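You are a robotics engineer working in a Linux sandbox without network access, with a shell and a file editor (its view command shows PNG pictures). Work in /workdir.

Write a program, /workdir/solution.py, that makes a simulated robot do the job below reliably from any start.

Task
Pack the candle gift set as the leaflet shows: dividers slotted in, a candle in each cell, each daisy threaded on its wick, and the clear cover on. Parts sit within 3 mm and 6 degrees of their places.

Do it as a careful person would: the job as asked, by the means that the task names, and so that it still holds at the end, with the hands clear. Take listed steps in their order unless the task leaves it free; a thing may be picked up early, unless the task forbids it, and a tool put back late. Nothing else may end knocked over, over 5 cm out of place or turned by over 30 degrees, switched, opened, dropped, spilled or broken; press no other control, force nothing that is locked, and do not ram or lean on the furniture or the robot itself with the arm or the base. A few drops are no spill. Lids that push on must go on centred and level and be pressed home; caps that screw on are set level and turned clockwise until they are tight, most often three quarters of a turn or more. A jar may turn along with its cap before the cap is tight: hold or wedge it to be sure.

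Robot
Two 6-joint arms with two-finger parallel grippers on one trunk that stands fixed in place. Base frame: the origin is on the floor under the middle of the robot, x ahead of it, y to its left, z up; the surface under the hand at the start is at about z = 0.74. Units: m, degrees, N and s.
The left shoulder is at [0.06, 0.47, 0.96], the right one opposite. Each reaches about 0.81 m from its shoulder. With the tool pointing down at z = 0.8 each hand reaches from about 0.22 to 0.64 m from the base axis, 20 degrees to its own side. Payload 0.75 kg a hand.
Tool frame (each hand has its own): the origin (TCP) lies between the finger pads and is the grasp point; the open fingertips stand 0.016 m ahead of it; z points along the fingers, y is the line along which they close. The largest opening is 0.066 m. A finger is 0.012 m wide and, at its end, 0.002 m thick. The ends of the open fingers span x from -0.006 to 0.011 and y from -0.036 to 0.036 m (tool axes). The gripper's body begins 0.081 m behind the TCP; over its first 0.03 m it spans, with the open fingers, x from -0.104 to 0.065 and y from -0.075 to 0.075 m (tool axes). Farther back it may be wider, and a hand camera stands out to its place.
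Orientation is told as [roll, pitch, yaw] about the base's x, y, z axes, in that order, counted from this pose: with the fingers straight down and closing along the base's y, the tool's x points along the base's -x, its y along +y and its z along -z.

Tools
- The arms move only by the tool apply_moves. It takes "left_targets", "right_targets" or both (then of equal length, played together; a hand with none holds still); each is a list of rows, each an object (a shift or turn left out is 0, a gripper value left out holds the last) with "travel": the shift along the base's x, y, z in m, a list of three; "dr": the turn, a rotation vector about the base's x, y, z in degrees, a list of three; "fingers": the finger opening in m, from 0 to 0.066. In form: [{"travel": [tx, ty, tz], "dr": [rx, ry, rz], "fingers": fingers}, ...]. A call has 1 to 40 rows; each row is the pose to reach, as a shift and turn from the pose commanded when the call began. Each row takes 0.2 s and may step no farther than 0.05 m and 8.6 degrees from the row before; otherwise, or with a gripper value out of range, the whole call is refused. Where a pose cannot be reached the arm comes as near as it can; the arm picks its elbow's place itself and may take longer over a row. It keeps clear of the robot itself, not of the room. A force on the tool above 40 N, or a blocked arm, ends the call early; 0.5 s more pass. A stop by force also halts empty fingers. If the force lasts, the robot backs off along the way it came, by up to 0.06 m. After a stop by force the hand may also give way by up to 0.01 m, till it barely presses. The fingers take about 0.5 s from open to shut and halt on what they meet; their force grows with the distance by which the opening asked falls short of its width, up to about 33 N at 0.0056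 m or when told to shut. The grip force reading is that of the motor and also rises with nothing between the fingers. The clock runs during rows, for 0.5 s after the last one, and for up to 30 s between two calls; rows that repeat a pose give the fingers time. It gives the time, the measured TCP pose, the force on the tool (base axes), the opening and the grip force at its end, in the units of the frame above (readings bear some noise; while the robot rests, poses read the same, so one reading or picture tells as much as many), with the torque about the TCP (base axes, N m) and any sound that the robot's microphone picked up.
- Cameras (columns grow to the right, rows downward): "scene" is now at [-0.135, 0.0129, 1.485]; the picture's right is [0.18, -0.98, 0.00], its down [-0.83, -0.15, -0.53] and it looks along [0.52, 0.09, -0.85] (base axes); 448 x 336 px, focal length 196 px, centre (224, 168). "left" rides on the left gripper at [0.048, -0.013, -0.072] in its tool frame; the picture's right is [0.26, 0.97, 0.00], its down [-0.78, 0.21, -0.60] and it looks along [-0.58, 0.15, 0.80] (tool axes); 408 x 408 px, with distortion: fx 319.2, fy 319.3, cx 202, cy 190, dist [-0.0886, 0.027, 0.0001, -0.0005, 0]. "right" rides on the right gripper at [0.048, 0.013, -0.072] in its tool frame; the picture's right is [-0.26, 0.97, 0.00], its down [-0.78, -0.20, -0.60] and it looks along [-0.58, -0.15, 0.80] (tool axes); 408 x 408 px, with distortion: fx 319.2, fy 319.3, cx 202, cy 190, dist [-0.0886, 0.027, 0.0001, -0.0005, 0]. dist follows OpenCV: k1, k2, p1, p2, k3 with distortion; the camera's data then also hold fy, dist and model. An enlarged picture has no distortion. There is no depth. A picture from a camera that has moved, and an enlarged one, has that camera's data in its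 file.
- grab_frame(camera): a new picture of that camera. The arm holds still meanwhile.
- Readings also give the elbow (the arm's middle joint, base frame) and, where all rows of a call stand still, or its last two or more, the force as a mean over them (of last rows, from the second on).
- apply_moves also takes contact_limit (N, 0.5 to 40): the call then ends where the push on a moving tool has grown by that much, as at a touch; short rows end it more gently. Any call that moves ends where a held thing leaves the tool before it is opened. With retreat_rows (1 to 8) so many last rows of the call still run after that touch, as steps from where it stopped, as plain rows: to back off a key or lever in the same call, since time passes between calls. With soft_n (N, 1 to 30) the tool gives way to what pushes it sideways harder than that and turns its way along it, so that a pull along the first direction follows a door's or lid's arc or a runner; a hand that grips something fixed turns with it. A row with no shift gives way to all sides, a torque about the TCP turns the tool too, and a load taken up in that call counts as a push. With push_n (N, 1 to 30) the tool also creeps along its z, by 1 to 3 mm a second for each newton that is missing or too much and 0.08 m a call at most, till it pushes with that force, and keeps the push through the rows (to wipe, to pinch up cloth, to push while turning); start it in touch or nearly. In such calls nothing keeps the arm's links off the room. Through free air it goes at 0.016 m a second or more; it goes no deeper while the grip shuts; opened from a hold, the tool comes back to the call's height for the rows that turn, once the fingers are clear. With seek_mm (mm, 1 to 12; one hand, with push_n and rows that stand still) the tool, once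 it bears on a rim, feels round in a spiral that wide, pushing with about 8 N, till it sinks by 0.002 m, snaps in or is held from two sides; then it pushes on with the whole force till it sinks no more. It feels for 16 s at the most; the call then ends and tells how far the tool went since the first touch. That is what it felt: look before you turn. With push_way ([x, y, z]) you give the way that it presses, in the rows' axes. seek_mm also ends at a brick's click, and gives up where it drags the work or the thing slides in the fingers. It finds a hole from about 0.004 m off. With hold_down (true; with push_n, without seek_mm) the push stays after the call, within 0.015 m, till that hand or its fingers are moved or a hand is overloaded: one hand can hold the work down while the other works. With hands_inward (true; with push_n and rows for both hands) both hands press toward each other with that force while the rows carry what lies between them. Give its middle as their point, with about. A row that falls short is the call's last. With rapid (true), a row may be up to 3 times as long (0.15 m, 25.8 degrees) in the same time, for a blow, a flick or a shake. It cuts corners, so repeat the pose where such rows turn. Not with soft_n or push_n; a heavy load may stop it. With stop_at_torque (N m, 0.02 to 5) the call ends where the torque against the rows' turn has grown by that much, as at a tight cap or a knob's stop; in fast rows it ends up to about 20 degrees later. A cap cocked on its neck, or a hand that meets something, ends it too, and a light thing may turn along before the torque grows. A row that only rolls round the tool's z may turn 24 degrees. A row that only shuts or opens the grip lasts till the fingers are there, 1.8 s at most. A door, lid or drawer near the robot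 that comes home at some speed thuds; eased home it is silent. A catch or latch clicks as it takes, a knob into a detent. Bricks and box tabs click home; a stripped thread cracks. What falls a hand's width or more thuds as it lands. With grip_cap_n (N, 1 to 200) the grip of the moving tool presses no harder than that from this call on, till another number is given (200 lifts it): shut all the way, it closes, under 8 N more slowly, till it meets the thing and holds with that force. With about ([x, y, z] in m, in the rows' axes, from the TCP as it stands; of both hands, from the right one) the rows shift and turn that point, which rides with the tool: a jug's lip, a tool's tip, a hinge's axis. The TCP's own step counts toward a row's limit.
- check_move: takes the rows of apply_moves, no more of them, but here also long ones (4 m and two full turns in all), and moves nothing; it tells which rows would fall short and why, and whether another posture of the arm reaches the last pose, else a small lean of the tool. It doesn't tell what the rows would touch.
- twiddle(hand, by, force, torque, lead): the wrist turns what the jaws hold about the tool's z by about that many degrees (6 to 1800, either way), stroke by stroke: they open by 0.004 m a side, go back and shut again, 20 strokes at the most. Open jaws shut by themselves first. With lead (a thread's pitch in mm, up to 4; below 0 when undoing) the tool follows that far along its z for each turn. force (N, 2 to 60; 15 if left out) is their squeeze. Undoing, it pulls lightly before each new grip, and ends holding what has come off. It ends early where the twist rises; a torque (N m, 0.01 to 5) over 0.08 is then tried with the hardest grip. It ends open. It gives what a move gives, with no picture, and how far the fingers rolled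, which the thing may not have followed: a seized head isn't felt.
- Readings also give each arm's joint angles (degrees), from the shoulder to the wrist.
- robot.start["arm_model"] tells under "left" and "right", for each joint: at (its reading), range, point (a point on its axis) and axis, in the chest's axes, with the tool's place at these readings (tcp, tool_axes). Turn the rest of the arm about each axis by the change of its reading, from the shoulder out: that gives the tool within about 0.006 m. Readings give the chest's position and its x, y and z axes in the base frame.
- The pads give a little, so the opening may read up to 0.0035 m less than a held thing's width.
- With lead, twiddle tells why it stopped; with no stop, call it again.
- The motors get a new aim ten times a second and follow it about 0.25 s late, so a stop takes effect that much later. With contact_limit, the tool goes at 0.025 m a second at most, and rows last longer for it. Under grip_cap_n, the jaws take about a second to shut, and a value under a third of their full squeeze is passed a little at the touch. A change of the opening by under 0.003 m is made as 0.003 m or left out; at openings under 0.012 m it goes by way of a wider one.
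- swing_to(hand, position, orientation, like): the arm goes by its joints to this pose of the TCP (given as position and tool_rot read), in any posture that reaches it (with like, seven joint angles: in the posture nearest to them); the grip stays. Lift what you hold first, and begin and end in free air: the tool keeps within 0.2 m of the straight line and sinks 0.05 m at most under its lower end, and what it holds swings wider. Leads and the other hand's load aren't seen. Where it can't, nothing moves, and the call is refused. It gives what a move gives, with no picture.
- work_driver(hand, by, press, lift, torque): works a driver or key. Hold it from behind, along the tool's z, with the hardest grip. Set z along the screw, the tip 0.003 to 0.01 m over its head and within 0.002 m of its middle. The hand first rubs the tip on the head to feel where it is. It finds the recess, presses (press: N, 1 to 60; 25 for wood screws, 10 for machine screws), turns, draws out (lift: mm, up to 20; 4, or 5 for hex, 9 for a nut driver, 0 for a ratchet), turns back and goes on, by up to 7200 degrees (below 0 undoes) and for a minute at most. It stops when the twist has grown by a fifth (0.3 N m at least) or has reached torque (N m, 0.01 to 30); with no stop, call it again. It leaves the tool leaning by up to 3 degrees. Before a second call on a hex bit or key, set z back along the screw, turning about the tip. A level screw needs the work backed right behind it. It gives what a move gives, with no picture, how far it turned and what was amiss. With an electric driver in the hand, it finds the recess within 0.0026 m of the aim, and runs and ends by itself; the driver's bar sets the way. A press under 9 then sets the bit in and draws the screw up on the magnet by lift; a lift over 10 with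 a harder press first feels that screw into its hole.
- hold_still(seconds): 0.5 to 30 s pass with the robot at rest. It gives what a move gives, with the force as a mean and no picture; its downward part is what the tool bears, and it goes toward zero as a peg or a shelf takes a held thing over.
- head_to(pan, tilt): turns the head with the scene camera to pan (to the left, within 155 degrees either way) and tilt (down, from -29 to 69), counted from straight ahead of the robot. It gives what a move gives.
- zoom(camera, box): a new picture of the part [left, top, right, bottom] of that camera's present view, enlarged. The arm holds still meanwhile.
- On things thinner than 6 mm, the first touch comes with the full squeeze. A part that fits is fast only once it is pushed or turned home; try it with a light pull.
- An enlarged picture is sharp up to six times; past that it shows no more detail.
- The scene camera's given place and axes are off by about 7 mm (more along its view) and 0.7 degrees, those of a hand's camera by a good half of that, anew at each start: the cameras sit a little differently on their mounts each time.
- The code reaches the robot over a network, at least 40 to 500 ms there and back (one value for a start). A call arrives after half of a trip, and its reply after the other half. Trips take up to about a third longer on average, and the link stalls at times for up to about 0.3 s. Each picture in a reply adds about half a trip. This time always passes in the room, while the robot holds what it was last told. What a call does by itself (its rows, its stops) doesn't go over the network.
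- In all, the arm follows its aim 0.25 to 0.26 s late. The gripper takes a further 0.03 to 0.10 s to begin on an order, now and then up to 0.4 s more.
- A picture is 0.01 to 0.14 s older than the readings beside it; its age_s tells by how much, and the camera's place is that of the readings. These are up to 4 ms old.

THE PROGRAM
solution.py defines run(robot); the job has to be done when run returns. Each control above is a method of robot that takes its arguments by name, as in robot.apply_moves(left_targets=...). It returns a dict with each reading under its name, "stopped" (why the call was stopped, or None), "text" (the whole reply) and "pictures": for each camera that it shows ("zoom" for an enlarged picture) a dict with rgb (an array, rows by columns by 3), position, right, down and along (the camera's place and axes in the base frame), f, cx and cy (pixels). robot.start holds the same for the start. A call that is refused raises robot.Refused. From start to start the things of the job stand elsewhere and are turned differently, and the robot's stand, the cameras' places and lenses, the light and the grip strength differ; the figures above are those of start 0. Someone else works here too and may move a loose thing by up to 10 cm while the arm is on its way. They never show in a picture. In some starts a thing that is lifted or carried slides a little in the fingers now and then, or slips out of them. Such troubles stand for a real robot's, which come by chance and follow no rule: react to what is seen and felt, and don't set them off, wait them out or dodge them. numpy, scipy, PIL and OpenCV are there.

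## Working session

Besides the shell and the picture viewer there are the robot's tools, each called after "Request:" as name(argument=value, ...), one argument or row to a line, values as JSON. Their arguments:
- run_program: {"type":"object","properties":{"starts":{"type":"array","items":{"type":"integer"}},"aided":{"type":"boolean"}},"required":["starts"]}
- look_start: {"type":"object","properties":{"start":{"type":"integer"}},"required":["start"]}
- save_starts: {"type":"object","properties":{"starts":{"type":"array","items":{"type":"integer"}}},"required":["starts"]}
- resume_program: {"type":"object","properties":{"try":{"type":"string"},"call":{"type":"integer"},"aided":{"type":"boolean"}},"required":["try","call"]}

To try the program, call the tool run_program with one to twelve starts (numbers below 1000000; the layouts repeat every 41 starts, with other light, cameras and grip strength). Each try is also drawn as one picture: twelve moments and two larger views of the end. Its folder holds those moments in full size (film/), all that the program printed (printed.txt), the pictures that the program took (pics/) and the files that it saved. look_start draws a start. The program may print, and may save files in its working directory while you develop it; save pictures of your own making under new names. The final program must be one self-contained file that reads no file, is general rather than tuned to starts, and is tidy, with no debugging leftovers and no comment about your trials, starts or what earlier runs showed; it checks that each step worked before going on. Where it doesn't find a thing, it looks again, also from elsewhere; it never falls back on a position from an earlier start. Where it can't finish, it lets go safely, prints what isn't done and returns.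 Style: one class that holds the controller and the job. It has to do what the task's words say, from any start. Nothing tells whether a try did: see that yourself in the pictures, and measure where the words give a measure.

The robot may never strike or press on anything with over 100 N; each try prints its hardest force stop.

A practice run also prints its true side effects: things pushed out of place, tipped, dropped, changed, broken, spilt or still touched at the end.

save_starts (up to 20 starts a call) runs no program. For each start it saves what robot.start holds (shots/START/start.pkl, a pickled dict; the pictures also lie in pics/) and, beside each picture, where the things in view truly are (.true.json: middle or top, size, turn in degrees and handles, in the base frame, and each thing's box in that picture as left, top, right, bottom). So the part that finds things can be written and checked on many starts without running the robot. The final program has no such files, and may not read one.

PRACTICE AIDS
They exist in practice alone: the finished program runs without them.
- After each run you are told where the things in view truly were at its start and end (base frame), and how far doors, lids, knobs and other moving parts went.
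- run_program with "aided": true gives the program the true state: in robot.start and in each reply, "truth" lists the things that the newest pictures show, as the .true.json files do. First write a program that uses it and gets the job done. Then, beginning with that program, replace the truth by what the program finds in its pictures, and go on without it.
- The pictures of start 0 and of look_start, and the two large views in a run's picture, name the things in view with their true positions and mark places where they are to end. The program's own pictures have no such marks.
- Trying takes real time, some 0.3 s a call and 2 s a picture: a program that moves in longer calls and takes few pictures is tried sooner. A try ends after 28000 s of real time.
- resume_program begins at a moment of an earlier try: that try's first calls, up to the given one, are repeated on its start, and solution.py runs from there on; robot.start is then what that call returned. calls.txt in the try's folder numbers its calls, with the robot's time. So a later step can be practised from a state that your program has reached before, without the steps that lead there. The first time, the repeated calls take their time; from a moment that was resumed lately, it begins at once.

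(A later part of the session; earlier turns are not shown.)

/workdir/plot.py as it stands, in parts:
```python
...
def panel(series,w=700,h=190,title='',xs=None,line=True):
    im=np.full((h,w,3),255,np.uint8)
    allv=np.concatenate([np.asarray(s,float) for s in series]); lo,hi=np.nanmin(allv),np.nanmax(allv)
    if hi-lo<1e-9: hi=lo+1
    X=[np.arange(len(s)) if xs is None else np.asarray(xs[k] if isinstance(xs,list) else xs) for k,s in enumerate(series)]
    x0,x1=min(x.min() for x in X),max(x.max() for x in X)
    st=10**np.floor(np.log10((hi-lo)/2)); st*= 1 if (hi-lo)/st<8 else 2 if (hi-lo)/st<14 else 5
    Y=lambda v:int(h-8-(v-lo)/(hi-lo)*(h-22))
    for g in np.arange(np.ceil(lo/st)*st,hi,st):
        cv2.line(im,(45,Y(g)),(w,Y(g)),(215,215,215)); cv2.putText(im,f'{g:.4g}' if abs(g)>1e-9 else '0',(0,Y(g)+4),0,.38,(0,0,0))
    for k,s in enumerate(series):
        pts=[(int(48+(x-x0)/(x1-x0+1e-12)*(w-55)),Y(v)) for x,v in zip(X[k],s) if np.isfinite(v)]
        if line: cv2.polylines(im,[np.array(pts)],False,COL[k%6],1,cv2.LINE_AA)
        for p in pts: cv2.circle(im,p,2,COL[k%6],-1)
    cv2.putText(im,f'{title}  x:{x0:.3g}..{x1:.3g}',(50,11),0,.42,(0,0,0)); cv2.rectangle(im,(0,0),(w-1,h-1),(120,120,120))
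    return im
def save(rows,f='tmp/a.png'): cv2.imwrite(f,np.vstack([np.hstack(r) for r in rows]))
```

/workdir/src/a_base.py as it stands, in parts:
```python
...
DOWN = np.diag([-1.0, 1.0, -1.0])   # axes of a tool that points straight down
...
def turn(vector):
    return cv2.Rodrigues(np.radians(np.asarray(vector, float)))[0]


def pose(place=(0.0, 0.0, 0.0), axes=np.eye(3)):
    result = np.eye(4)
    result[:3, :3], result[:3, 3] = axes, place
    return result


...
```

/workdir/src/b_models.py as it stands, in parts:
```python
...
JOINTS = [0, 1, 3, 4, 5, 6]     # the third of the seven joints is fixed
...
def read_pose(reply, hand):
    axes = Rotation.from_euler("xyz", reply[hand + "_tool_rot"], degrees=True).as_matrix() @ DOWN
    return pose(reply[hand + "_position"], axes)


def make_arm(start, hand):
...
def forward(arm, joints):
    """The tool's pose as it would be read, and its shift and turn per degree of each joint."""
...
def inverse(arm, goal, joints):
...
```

View /workdir/tmp/a.png

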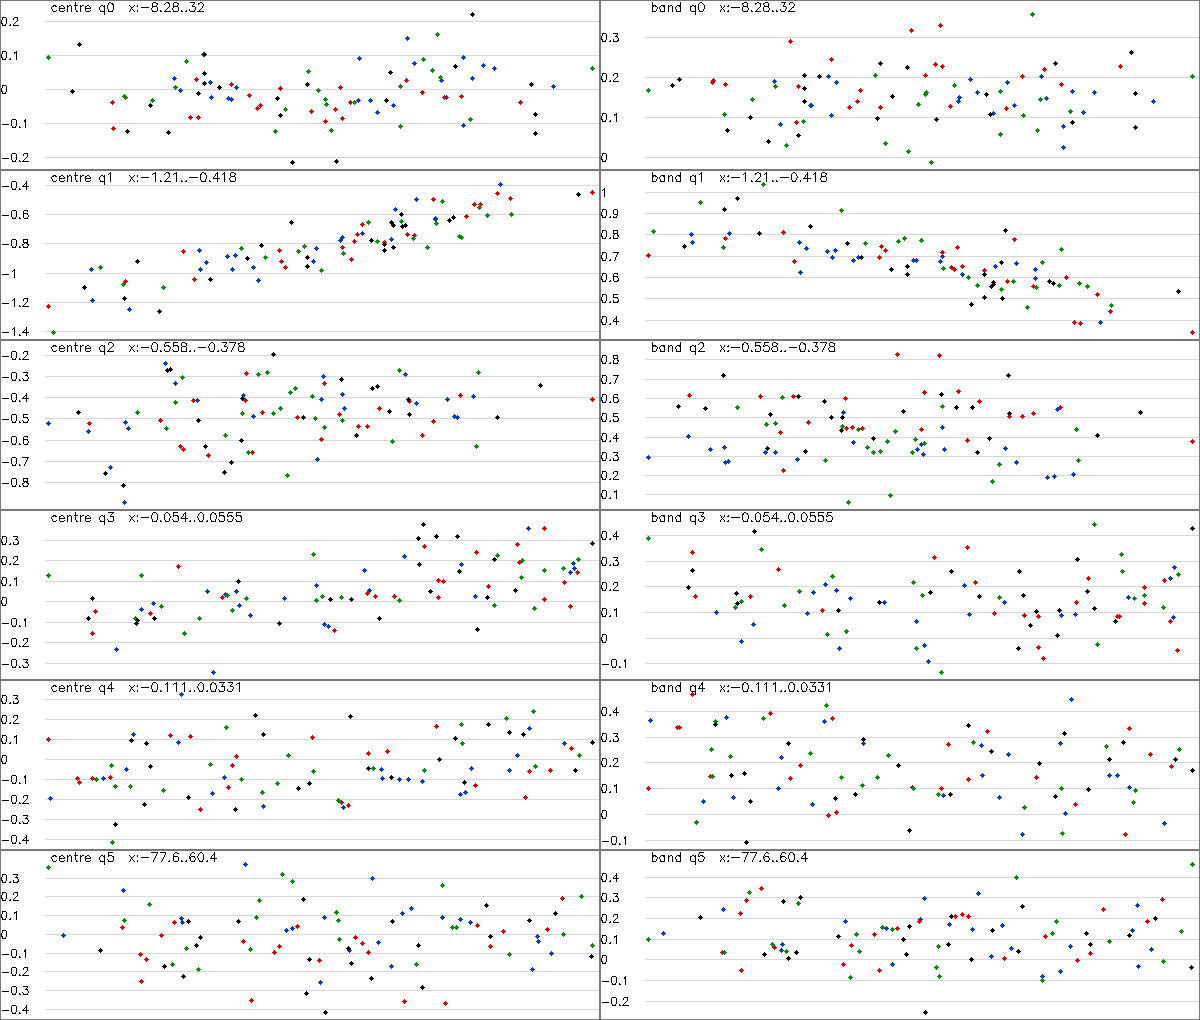

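```bash
cd /workdir && cat > an12.py <<'EOF'
import pickle,plot,glob
exec(open('src/a_base.py').read()+open('src/b_models.py').read())
np.set_printoptions(precision=4,suppress=True,linewidth=200)
a=pickle.load(open('tmp/arm_008_start3_left.pk','rb'))
Q=np.array([s.joints for s in a.sightings[1:]])
for j in range(6):
    per=np.linspace(.04,.5,4000);m=abs(np.exp(2j*np.pi*Q[:,j][None]/per[:,None]).mean(1));k=m.argmax();print(j,per[k],m[k],abs(np.exp(2j*np.pi*Q[:,j]/(360/4096)).mean()))
st,out=pickle.load(open('runs/016_start1/out.pk','rb'))
Q=np.array([x[3] for x in out if x[0]=='left']);G=np.array([x[1] for x in out if x[0]=='left']);S=np.array([x[2] for x in out if x[0]=='left'])
for j in range(6):
    per=np.linspace(.04,.5,4000);m=abs(np.exp(2j*np.pi*Q[:,j][None]/per[:,None]).mean(1));k=m.argmax();print(j,per[k],m[k],abs(np.exp(2j*np.pi*Q[:,j]/(360/4096)).mean()))
d=pickle.load(open('runs/008_start3/003_left.pkl','rb'));print(d['pictures']['left']['right'].tolist(),d['pictures']['left']['position'].tolist())
import os
st=pickle.load(open('runs/011_start4/start.pk','rb'));out=pickle.load(open('runs/012_start4/out.pk','rb'));a=make_arm(pickle.load(open('runs/012_start4/start.pk','rb')),'left')
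rows=[]
for j in (0,4,2,1):
    o=[x for x in out if x[0]==j];Qc=np.array([x[1] for x in o]);Qr=np.array([inverse(a,read_pose(x[2],'left'),x[1]) for x in o])
    rows.append([plot.panel([Qc[:,j]-Qc[0,j],Qr[:,j]-Qc[0,j]],title=f'q{j}',h=250,w=1200)])
plot.save(rows)
EOF
python3 an12.py; tail -32 runs/012_start4/solution.py
```

```text
0 0.08601150287571893 0.6002344428253449 0.16822644337801873
1 0.1520380095023756 0.5505572488786787 0.138258994181868
2 0.2859314828707177 0.5019267588243076 0.26899555765742417
3 0.16860215053763442 0.5507162112361117 0.17284071056688186
4 0.07243810952738185 0.5386189226424619 0.09865151684461243
5 0.2660315078769692 0.5919015236679699 0.18397905749315527
0 0.2858164541135284 0.3957980313504419 0.0711443528739635
1 0.10269067266816703 0.42237568995869507 0.2248421092469404
2 0.20322580645161292 0.4552573601611405 0.0760285324864997
3 0.17228307076769195 0.3894213961980286 0.033307262008485626
4 0.15583395848962242 0.380770360968589 0.11523694381636498
5 0.1304126031507877 0.49553121471977735 0.20752419070507488
[-0.2567, 0.9528, -0.1621] [0.3804, 0.1828, 0.9325]
        R=np.eye(3);t=np.zeros(3);ax=[];pt=[]
        for i in range(6):
            ax.append(R@s.A[i]);pt.append(R@s.P[i]+t)
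            Ri=rv(s.A[i]*(q[i]-s.q0[i])); t=t+R@(s.P[i]-Ri@s.P[i]); R=R@Ri
        p=R@s.p+t
        if not jac: return p,R@s.R
        ax=np.array(ax);J=np.vstack([np.cross(ax,p-np.array(pt)).T*np.pi/180,ax.T])
        return p,R@s.R,J
    def ik(s,p,R,q):
        q=np.array(q,float)
        for _ in range(50):
            a,B,J=s.fk(q,True); e=np.r_[p-a,Rot.from_matrix(R@B.T).as_rotvec(degrees=True)]
            d=np.linalg.solve(J,e); q+=d*min(1,15/max(abs(d).max(),1e-9))
            if abs(d).max()<1e-5:break
        return q
def run(robot):
    b=B(robot); b.quiet=True; st=robot.start
    pickle.dump(st,open('start.pk','wb'))
    out=[]
    h='left'
    C=Chain(st['arm_model'][h],np.array(st['chest position']))
    p=np.array([0.5,0.12,0.90]);R=pose_dir(-40,12)
    b.last=robot.swing_to(hand=h,position=list(p),orientation=list(rpy_of(R))); b.cmd[h]=[p,R]
    q=C.ik(p,R,np.array(b.last[h+'_joint angles'])[[0,1,3,4,5,6]])
    q=q+[0,0,0,0,0,0]
    pp,RR=C.fk(q+[0,2,2,0,0,0]); b.move(h,pp,RR); pp,RR=C.fk(q+[0,1,0.8,0,0,0]); b.move(h,pp,RR,hold=3); q=q+[0,1,0.8,0,0,0]
    for j,step,seq in ((0,.03,[1]*22+[-1]*28),(4,.04,[1]*22+[-1]*28),(2,.06,[1]*18+[-1]*28),(1,.1,[1]*16+[-1]*32)):
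        for d in seq:
            q=q.copy(); q[j]+=d*step
            pp,RR=C.fk(q); b.move(h,pp,RR); out.append((j,q,b.last))
        q=q.copy(); q[j]-=sum(seq)*step*0.5
    pickle.dump(out,open('out.pk','wb'))
```

View /workdir/tmp/a.png

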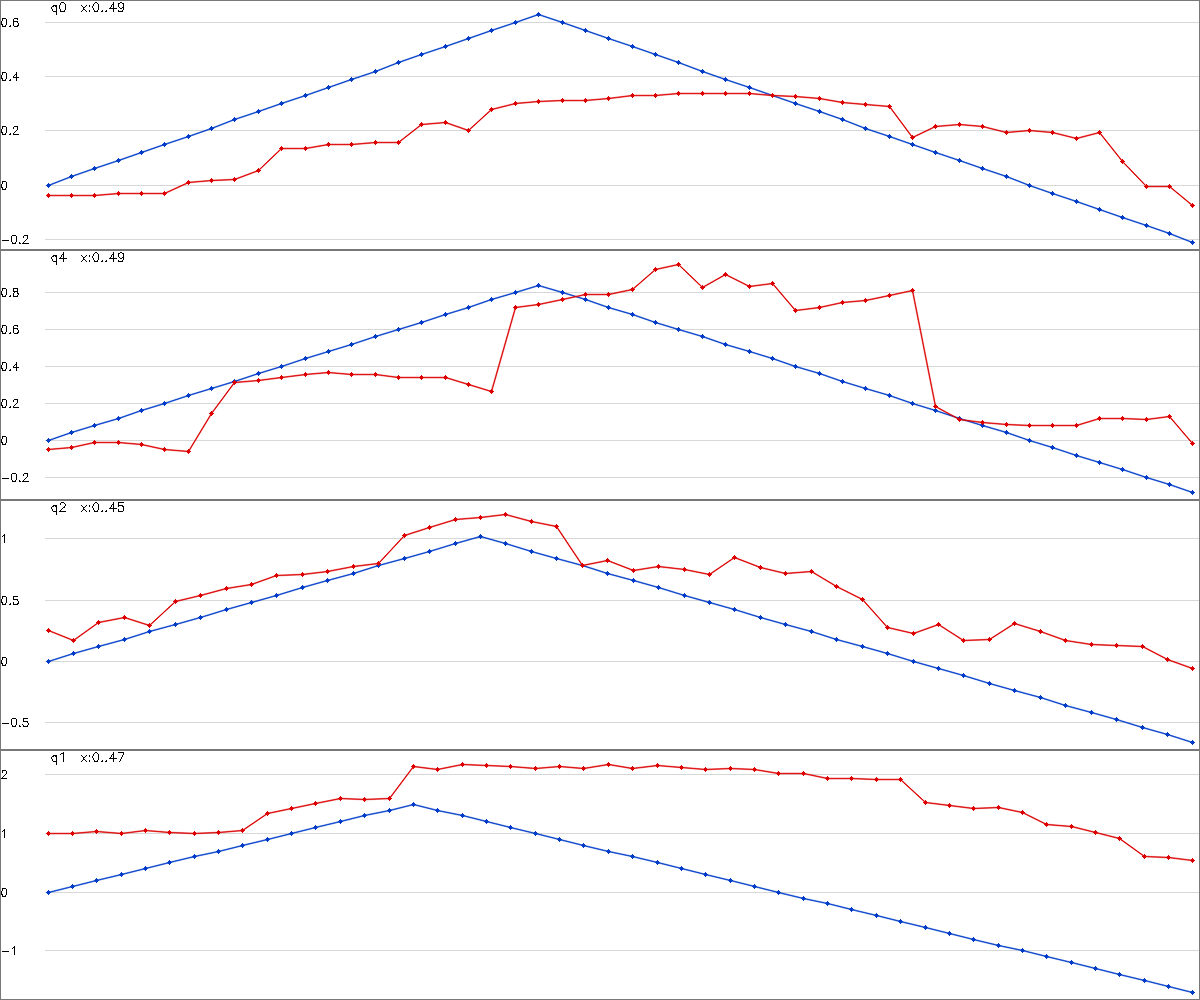

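```bash
cd /workdir && cat > an13.py <<'EOF'
import pickle,plot,glob
exec(open('src/a_base.py').read()+open('src/b_models.py').read())
np.set_printoptions(precision=4,suppress=True,linewidth=200)
out=pickle.load(open('runs/012_start4/out.pk','rb'));a=make_arm(pickle.load(open('runs/012_start4/start.pk','rb')),'left')
rows=[];e=np.array([np.cos(-.67),np.sin(-.67),0]);M=np.array([e,np.cross([0,0,1],e),[0,0,1]])
for j in (0,4,2,1):
    o=[x for x in out if x[0]==j];Qc=np.array([x[1] for x in o]);Qr=np.array([inverse(a,read_pose(x[2],'left'),x[1]) for x in o])
    Qj=np.array([x[2]['left_joint angles'] for x in o])[:,JOINTS]
    P=np.array([x[2]['left_position'] for x in o])@M.T*1e3;Pc=np.array([forward(a,q)[0][:3,3] for q in Qc])@M.T*1e3
    k={0:1,4:0,2:0,1:2}[j]
    rows.append([plot.panel(list((Qr-Qr[0]).T),title=f'q{j} sweep; joints from pose',h=250,w=520),plot.panel(list((Qj-Qj[0]).T),title='joint readings',h=250,w=520),plot.panel([Pc[:,k]-Pc[0,k]]+list((P-P[0]).T),title='cmd; rad tan z',h=250,w=520)])
plot.save(rows)
print(out[60][2]['text'])
EOF
python3 an13.py
```

```text
time_s: 61.9
left_position: [0.4923, 0.1267, 0.8728]
left_tool_rot: [-0.2, -8.3, -40.1]
left_wrist_force: [0.0, -0.8, -0.6]
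left_moment: [0.01, -0.05, -0.01]
left_opening: 0.066
left_grip_force: 0.0
left_joint angles: [38.3, 39.1, 0.0, 67.2, 0.5, 65.4, -2.0]
left_elbow: [0.2451, 0.3241, 1.155]
right_position: [0.2716, -0.0963, 1.0607]
right_tool_rot: [-0.5, 0.4, 0.2]
right_wrist_force: [0.2, 0.3, -0.1]
right_moment: [-0.02, 0.02, 0.01]
right_opening: 0.066
right_grip_force: 0.1
right_joint angles: [60.5, 14.5, 0.0, 70.7, 0.1, 95.4, 60.3]
right_elbow: [0.125, -0.3541, 1.2361]
left joints allow a turn about the tool's z of: [170.0, -170.0]
chest position: [-0.0, -0.0, 0.96]
chest axes: [[1.0, 0.0, 0.0], [0.0, 1.0, 0.0], [0.0, 0.0, 1.0]]
head pan, tilt: [14.3, 56.9]
```

View /workdir/tmp/a.png

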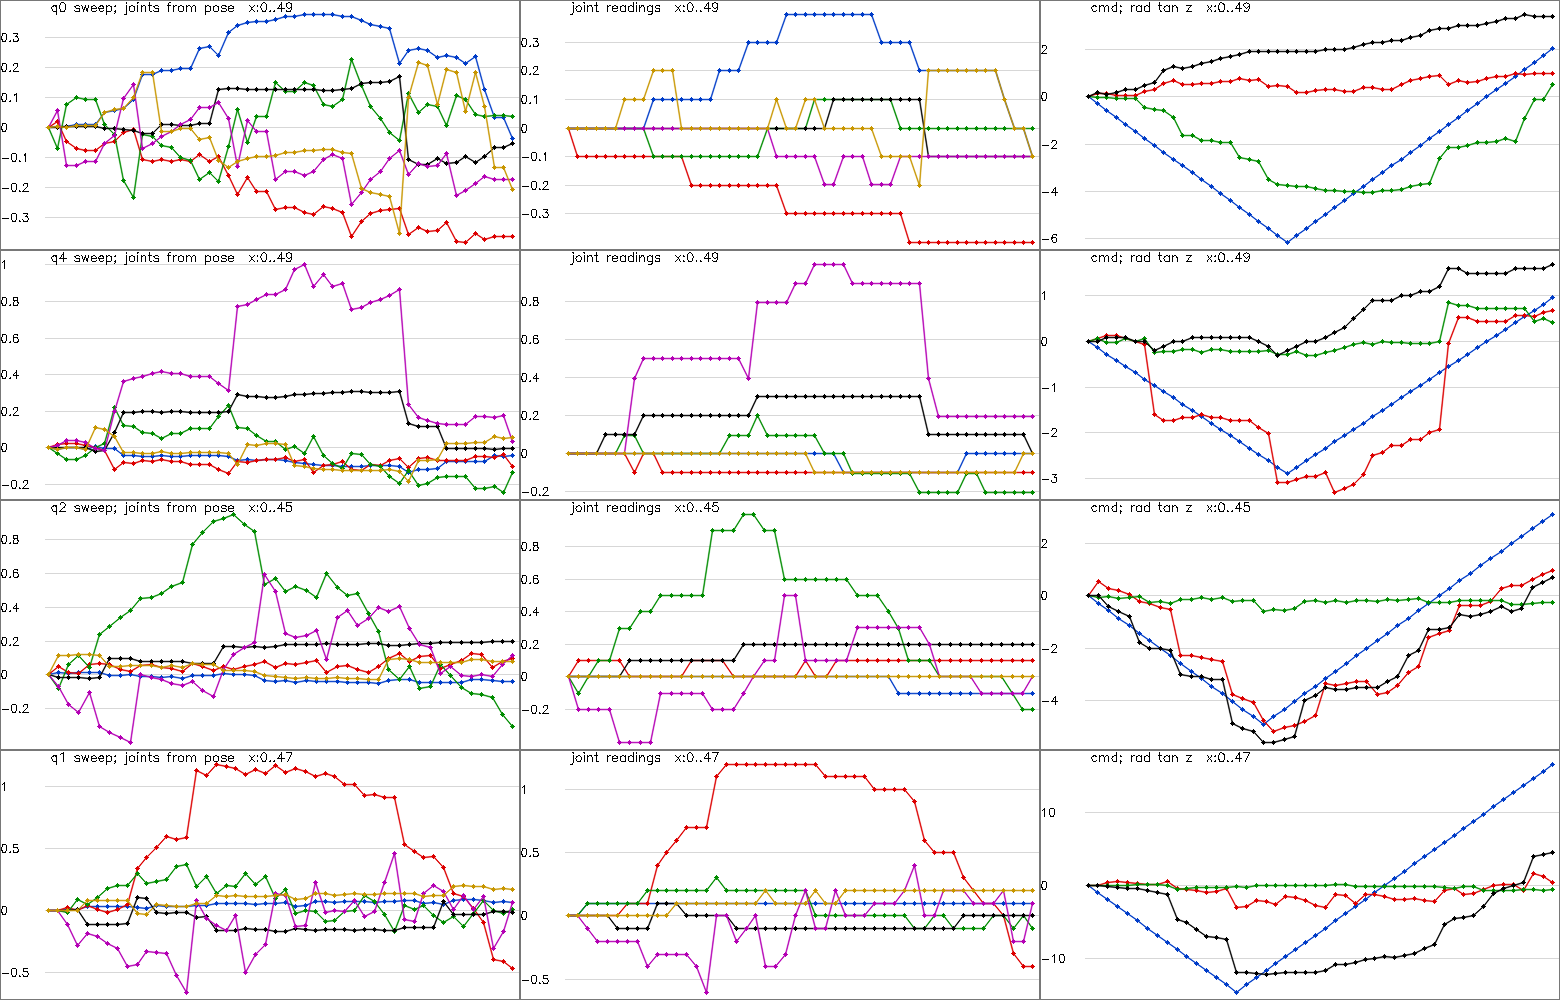

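```bash
cd /workdir && cat > an14.py <<'EOF'
import pickle,plot,glob
exec(open('src/a_base.py').read()+open('src/b_models.py').read())
np.set_printoptions(precision=4,suppress=True,linewidth=200)
out=pickle.load(open('runs/012_start4/out.pk','rb'));a=make_arm(pickle.load(open('runs/012_start4/start.pk','rb')),'left')
rows=[]
for j in (0,4,2,1):
    o=[x for x in out if x[0]==j];Qc=np.array([x[1] for x in o]);Qr=np.array([inverse(a,read_pose(x[2],'left'),x[1]) for x in o])
    tau=np.array([(forward(a,q)[1]*np.r_[[180/np.pi]*3,1,1,1][:,None]).T@np.r_[x[2]['left_wrist_force'],x[2]['left_moment']] for q,x in zip(Qr,o)])
    rows.append([plot.panel(list((Qc-Qr).T),title=f'q{j} sweep; cmd-read',h=250,w=520),plot.panel(list(-tau.T[:3]),title='motor torque 0..2',h=250,w=520),plot.panel([-tau.T[3]*np.nan]*3+list(-tau.T[3:]),title='torque 3..5',h=250,w=520)])
plot.save(rows)
EOF
sed -i 's/if line: cv2.polylines/if line and pts: cv2.polylines/' plot.py; python3 an14.py
```

```text
(no output)
```

View /workdir/tmp/a.png

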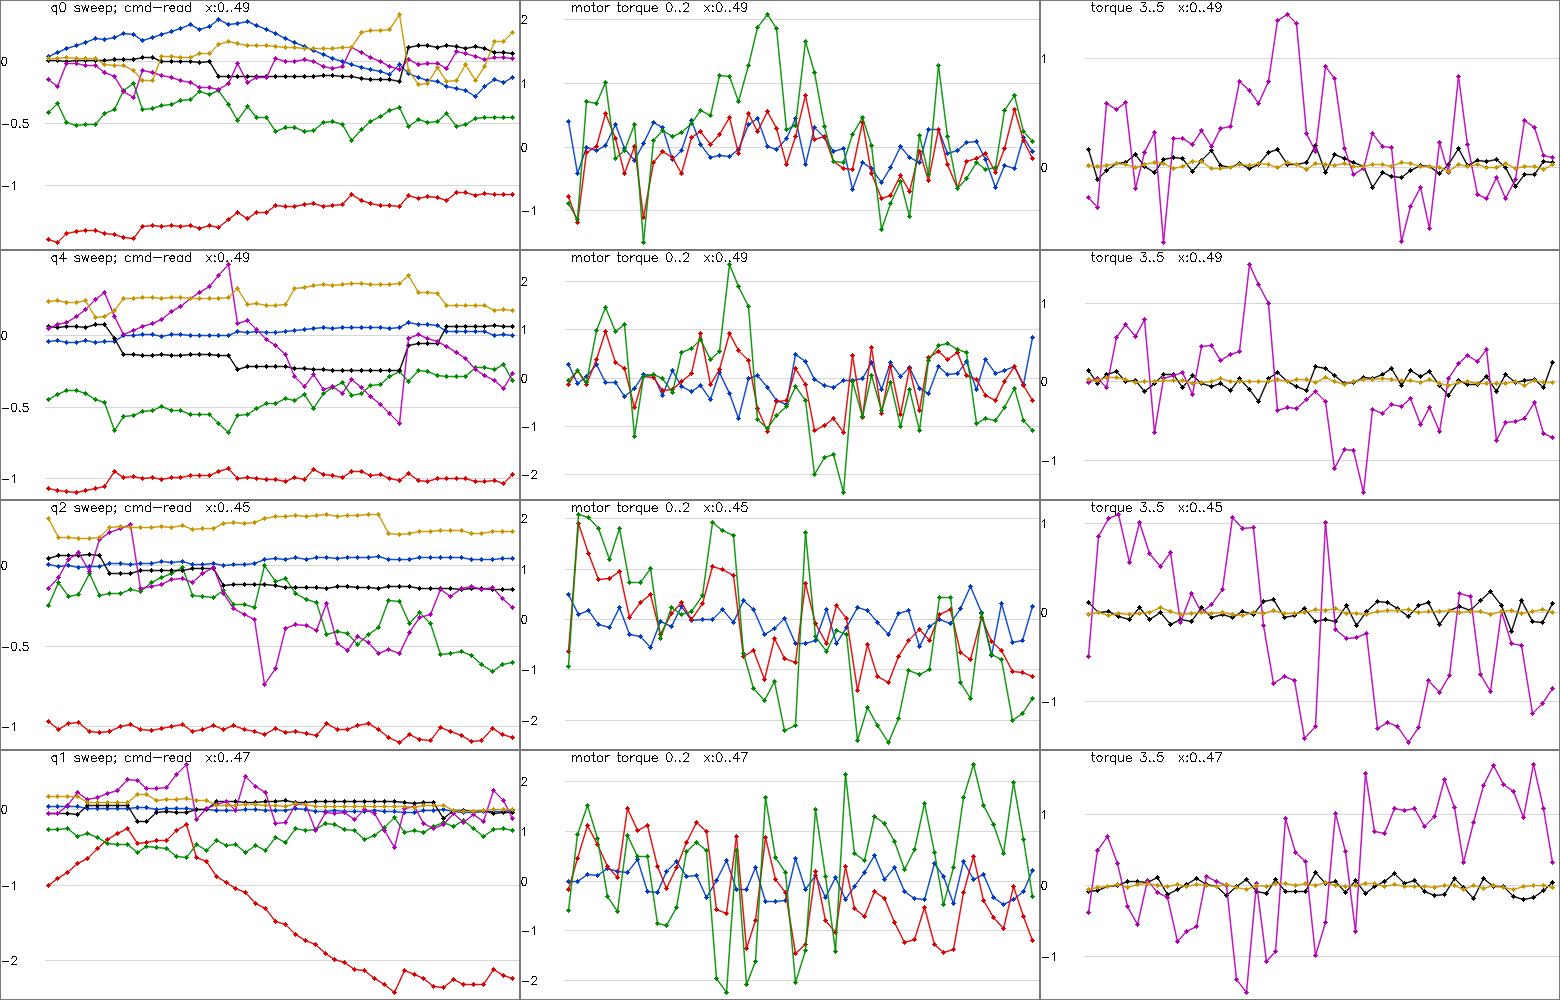

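```bash
cd /workdir && cat > t17.py <<'EOF'
import pickle
def rpy(T): return list(Rotation.from_matrix(T[:3,:3]@DOWN).as_euler('xyz',degrees=True))
def run(robot):
    st=robot.start;h='left';a=make_arm(st,h);out=[]
    T=pose((.5,.12,.9),turn((0,0,-38.5))@turn((0,-12,0))@DOWN);r=robot.swing_to(hand=h,position=list(T[:3,3]),orientation=rpy(T));a.cmd=T;q0=inverse(a,T,np.array(r[h+'_joint angles'])[JOINTS])
    def play(qs):
        rows=[]
        for q in qs:
            T=forward(a,q)[0];rows.append(dict(travel=list(T[:3,3]-a.cmd[:3,3]),dr=list(Rotation.from_matrix(T[:3,:3]@a.cmd[:3,:3].T).as_rotvec(degrees=True))))
        a.cmd=T;return robot.apply_moves(left_targets=rows)
    I=np.eye(6)
    for name,j,pat,step in (('q5 step',5,[0],.06),('q5 back',5,[3,3,0],.06),('q4 back',4,[3,3,0],.06),('q4 same',4,[3,3,0],0),('q4 slow',4,[3,3,1.5,.7,.3,.1,0],.06),('q3 back',3,[3,3,0],.06),('q0 back',0,[1.5,1.5,.7,.3,0],.03)):
        for k in list(range(20))+list(range(20,8,-1))*(len(pat)==1):
            q=q0+I[j]*step*k;r=play([q+I[j]*p for p in pat]);out.append((name,j,q,inverse(a,read_pose(r,h),q),r['left_position']))
    pickle.dump((st,out),open('out.pk','wb'))
EOF
cat src/a_base.py src/b_models.py t17.py > solution.py
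cat > an15.py <<'EOF'
import pickle,plot,sys,numpy as np
st,out=pickle.load(open(sys.argv[1]+'/out.pk','rb'));P=[]
for name in dict.fromkeys(o[0] for o in out):
    o=[x for x in out if x[0]==name];j=o[0][1];Qc=np.array([x[2] for x in o]);Qr=np.array([x[3] for x in o])
    P.append([plot.panel([Qc[:,j]-Qc[0,j],Qr[:,j]-Qc[0,j]],title=name,h=170,w=600),plot.panel(list((Qr-Qc-np.median(Qr-Qc,0)).T),title='all errors',h=170,w=600)])
plot.save(P)
EOF
```

```text
(no output)
```

Request:
run_program(
  starts=[4],
)

```text
start 4: the program ran to its end; ended at 221 s after 153 calls; force stops 0; side effects: none; picture: runs/017_start4/film.png
truly, at the start (base frame, m): long divider middle [0.406, 0.18, 0.766], turned -90.0 degrees; short divider middle [0.365, 0.335, 0.766], turned -90.0 degrees; short divider middle [0.365, 0.18, 0.766], turned -90.0 degrees; short divider middle [0.365, 0.025, 0.766], turned -90.0 degrees; ivory tulip candle middle [0.578, -0.02, 0.783], turned -90.0 degrees; ivory tulip candle middle [0.58, -0.149, 0.783], turned -65.0 degrees; teal wax daisy middle [0.297, 0.162, 0.753], turned 93.0 degrees; ivory tulip candle middle [0.299, -0.07, 0.783], turned 172.0 degrees; lilac tulip candle middle [0.482, -0.065, 0.783], turned 80.0 degrees; lilac tulip candle middle [0.382, -0.159, 0.783], turned 84.0 degrees; ivory tulip candle middle [0.451, -0.186, 0.783], turned 59.0 degrees; ivory tulip candle middle [0.422, -0.02, 0.783], turned -90.0 degrees; teal wax daisy middle [0.319, 0.048, 0.753], turned 119.0 degrees; ivory tulip candle middle [0.422, -0.098, 0.783], turned -90.0 degrees; orange wax daisy middle [0.51, -0.118, 0.753], turned 92.0 degrees; clear cover middle [0.517, 0.55, 0.799], turned -38.0 degrees
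truly, at the end (base frame, m): long divider middle [0.406, 0.18, 0.766], turned -90.0 degrees; short divider middle [0.365, 0.335, 0.766], turned -90.0 degrees; short divider middle [0.365, 0.18, 0.766], turned -90.0 degrees; short divider middle [0.365, 0.025, 0.766], turned -90.0 degrees; ivory tulip candle middle [0.578, -0.02, 0.783], turned -90.0 degrees; ivory tulip candle middle [0.58, -0.149, 0.783], turned -65.0 degrees; teal wax daisy middle [0.297, 0.162, 0.753], turned 93.0 degrees; ivory tulip candle middle [0.299, -0.07, 0.783], turned 172.0 degrees; lilac tulip candle middle [0.482, -0.065, 0.783], turned 80.0 degrees; lilac tulip candle middle [0.382, -0.159, 0.783], turned 84.0 degrees; ivory tulip candle middle [0.451, -0.186, 0.783], turned 59.0 degrees; ivory tulip candle middle [0.422, -0.02, 0.783], turned -90.0 degrees; teal wax daisy middle [0.319, 0.048, 0.753], turned 119.0 degrees; ivory tulip candle middle [0.422, -0.098, 0.783], turned -90.0 degrees; orange wax daisy middle [0.51, -0.118, 0.753], turned 92.0 degrees; clear cover middle [0.517, 0.55, 0.799], turned -38.0 degrees
```

```bash
cd /workdir && python3 an15.py runs/017_start4
```

```text
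(no output)
```

View /workdir/tmp/a.png

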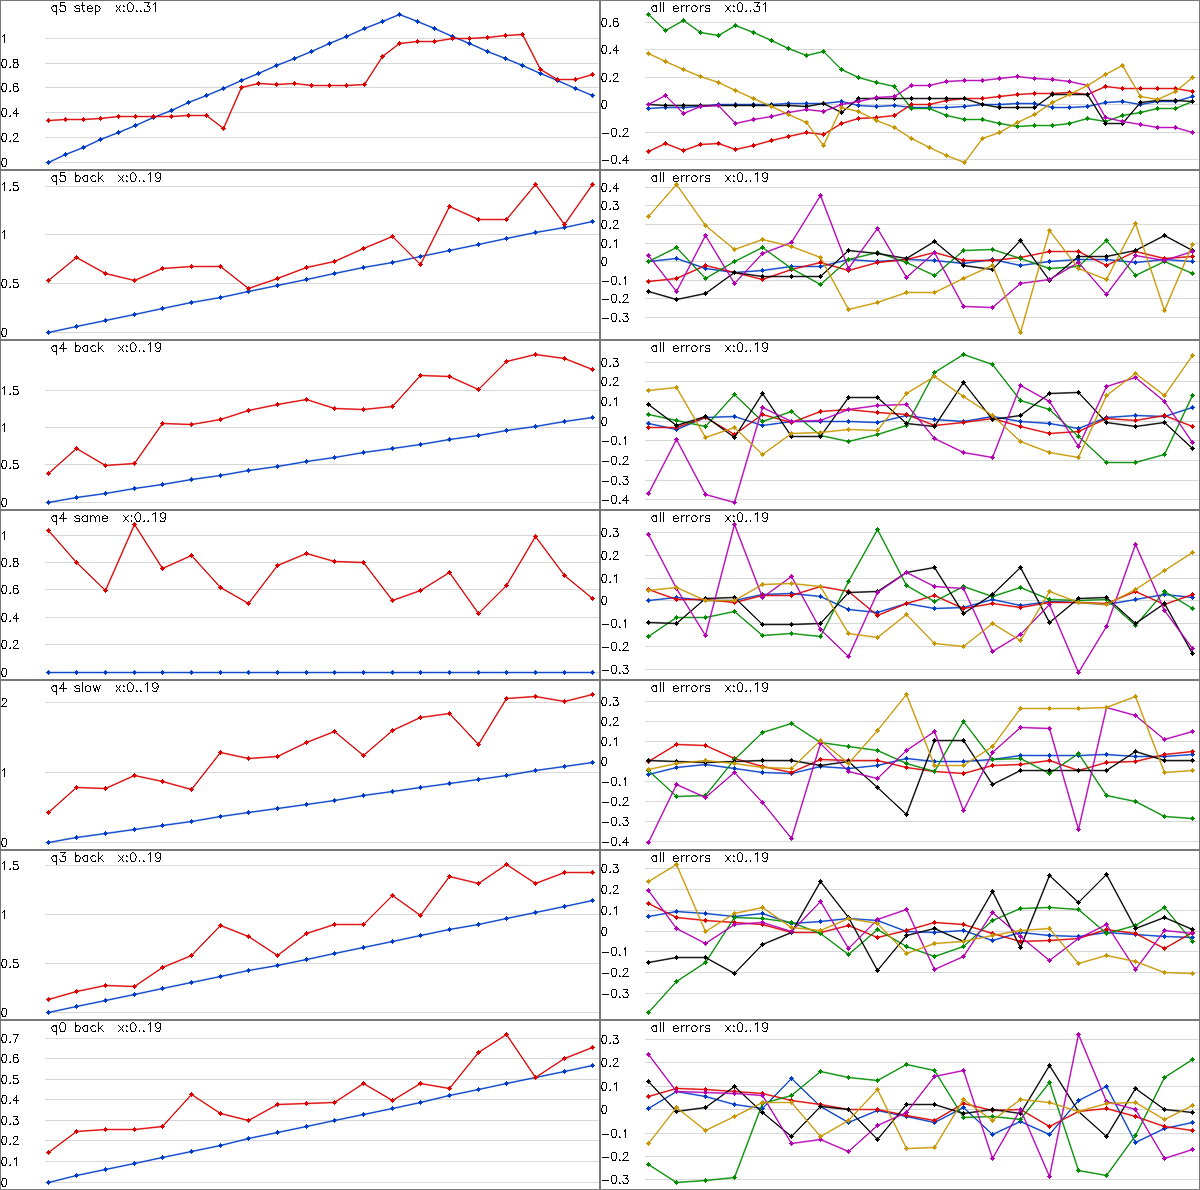

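```bash
cd /workdir && cat > t18.py <<'EOF'
import pickle
def rpy(T): return list(Rotation.from_matrix(T[:3,:3]@DOWN).as_euler('xyz',degrees=True))
def run(robot):
    st=robot.start;h='left';a=make_arm(st,h);out=[]
    M=turn((0,0,-38.5));T=pose((.5,.12,.87),M@turn((0,-12,0))@DOWN);r=robot.swing_to(hand=h,position=list(T[:3,3]),orientation=rpy(T));c=[np.zeros(3)];q0=inverse(a,T,np.array(r[h+'_joint angles'])[JOINTS])
    def play(name,ps):
        ps=np.array(ps,float);r=robot.apply_moves(left_targets=[dict(travel=list(M@(p-c[0])*1e-3)) for p in ps]);c[0]=ps[-1]
        if name: out.append((name,c[0],M.T@(r['left_position']-T[:3,3])*1e3,inverse(a,read_pose(r,h),q0)))
    Z=lambda zs:[(0,0,z) for z in zs]
    play('',[(0,8,25),(0,8,25),(0,0,25)])
    for k in range(12): play('cycle',Z([15,30,30,20,12,6,3,1,0]))
    for k in range(4):
        play('steps',Z([15,30,30,20,12,6,3,1,0]))
        for z in range(1,9): play('steps',Z([-2*z]))
    for k in range(12):
        play('enter',Z([15,30,30,20,12,6,3,1,0]));play('enter',Z([-2,-4,-6]))
    play('',Z([15,30,30,20,12,6,3,1,0]))
    for k in list(range(16))+list(range(16,-4,-1)): play('radial',[(.3*k,0,0)])
    for k in list(range(16))+list(range(16,-4,-1)): play('tangent',[(0,.3*k,0)])
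    for k in range(20): play('rest',[(0,0,8)])
    pickle.dump((st,out),open('out.pk','wb'))
EOF
cat src/a_base.py src/b_models.py t18.py > solution.py
cat > an16.py <<'EOF'
import pickle,plot,sys,numpy as np
st,out=pickle.load(open(sys.argv[1]+'/out.pk','rb'));P=[]
for name in dict.fromkeys(o[0] for o in out):
    o=[x for x in out if x[0]==name];C=np.array([x[1] for x in o]);R=np.array([x[2] for x in o]);Q=np.array([x[3] for x in o])
    P.append([plot.panel(list((R-R[0]).T[:2])+list((C-C[0]).T[:2]),title=name+' rad(b) tan(r)',h=190,w=560),plot.panel([R[:,2],C[:,2]],title='z',h=190,w=400),plot.panel(list((Q-Q[0]).T),title='joints',h=190,w=560)])
plot.save(P)
EOF
```

```text
(no output)
```

Request:
run_program(
  starts=[4],
)

```text
start 4: the program ran to its end; ended at 211 s after 167 calls; force stops 0; side effects: none; picture: runs/018_start4/film.png
truly, at the start (base frame, m): long divider middle [0.406, 0.18, 0.766], turned -90.0 degrees; short divider middle [0.365, 0.335, 0.766], turned -90.0 degrees; short divider middle [0.365, 0.18, 0.766], turned -90.0 degrees; short divider middle [0.365, 0.025, 0.766], turned -90.0 degrees; ivory tulip candle middle [0.578, -0.02, 0.783], turned -90.0 degrees; ivory tulip candle middle [0.58, -0.149, 0.783], turned -65.0 degrees; teal wax daisy middle [0.297, 0.162, 0.753], turned 93.0 degrees; ivory tulip candle middle [0.299, -0.07, 0.783], turned 172.0 degrees; lilac tulip candle middle [0.482, -0.065, 0.783], turned 80.0 degrees; lilac tulip candle middle [0.382, -0.159, 0.783], turned 84.0 degrees; ivory tulip candle middle [0.451, -0.186, 0.783], turned 59.0 degrees; ivory tulip candle middle [0.422, -0.02, 0.783], turned -90.0 degrees; teal wax daisy middle [0.319, 0.048, 0.753], turned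 119.0 degrees; ivory tulip candle middle [0.422, -0.098, 0.783], turned -90.0 degrees; orange wax daisy middle [0.51, -0.118, 0.753], turned 92.0 degrees; clear cover middle [0.517, 0.55, 0.799], turned -38.0 degrees
truly, at the end (base frame, m): long divider middle [0.406, 0.18, 0.766], turned -90.0 degrees; short divider middle [0.365, 0.335, 0.766], turned -90.0 degrees; short divider middle [0.365, 0.18, 0.766], turned -90.0 degrees; short divider middle [0.365, 0.025, 0.766], turned -90.0 degrees; ivory tulip candle middle [0.578, -0.02, 0.783], turned -90.0 degrees; ivory tulip candle middle [0.58, -0.149, 0.783], turned -65.0 degrees; teal wax daisy middle [0.297, 0.162, 0.753], turned 93.0 degrees; ivory tulip candle middle [0.299, -0.07, 0.783], turned 172.0 degrees; lilac tulip candle middle [0.482, -0.065, 0.783], turned 80.0 degrees; lilac tulip candle middle [0.382, -0.159, 0.783], turned 84.0 degrees; ivory tulip candle middle [0.451, -0.186, 0.783], turned 59.0 degrees; ivory tulip candle middle [0.422, -0.02, 0.783], turned -90.0 degrees; teal wax daisy middle [0.319, 0.048, 0.753], turned 119.0 degrees; ivory tulip candle middle [0.422, -0.098, 0.783], turned -90.0 degrees; orange wax daisy middle [0.51, -0.118, 0.753], turned 92.0 degrees; clear cover middle [0.517, 0.55, 0.799], turned -38.0 degrees
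```

```bash
cd /workdir && python3 an16.py runs/018_start4
```

```text
(no output)
```

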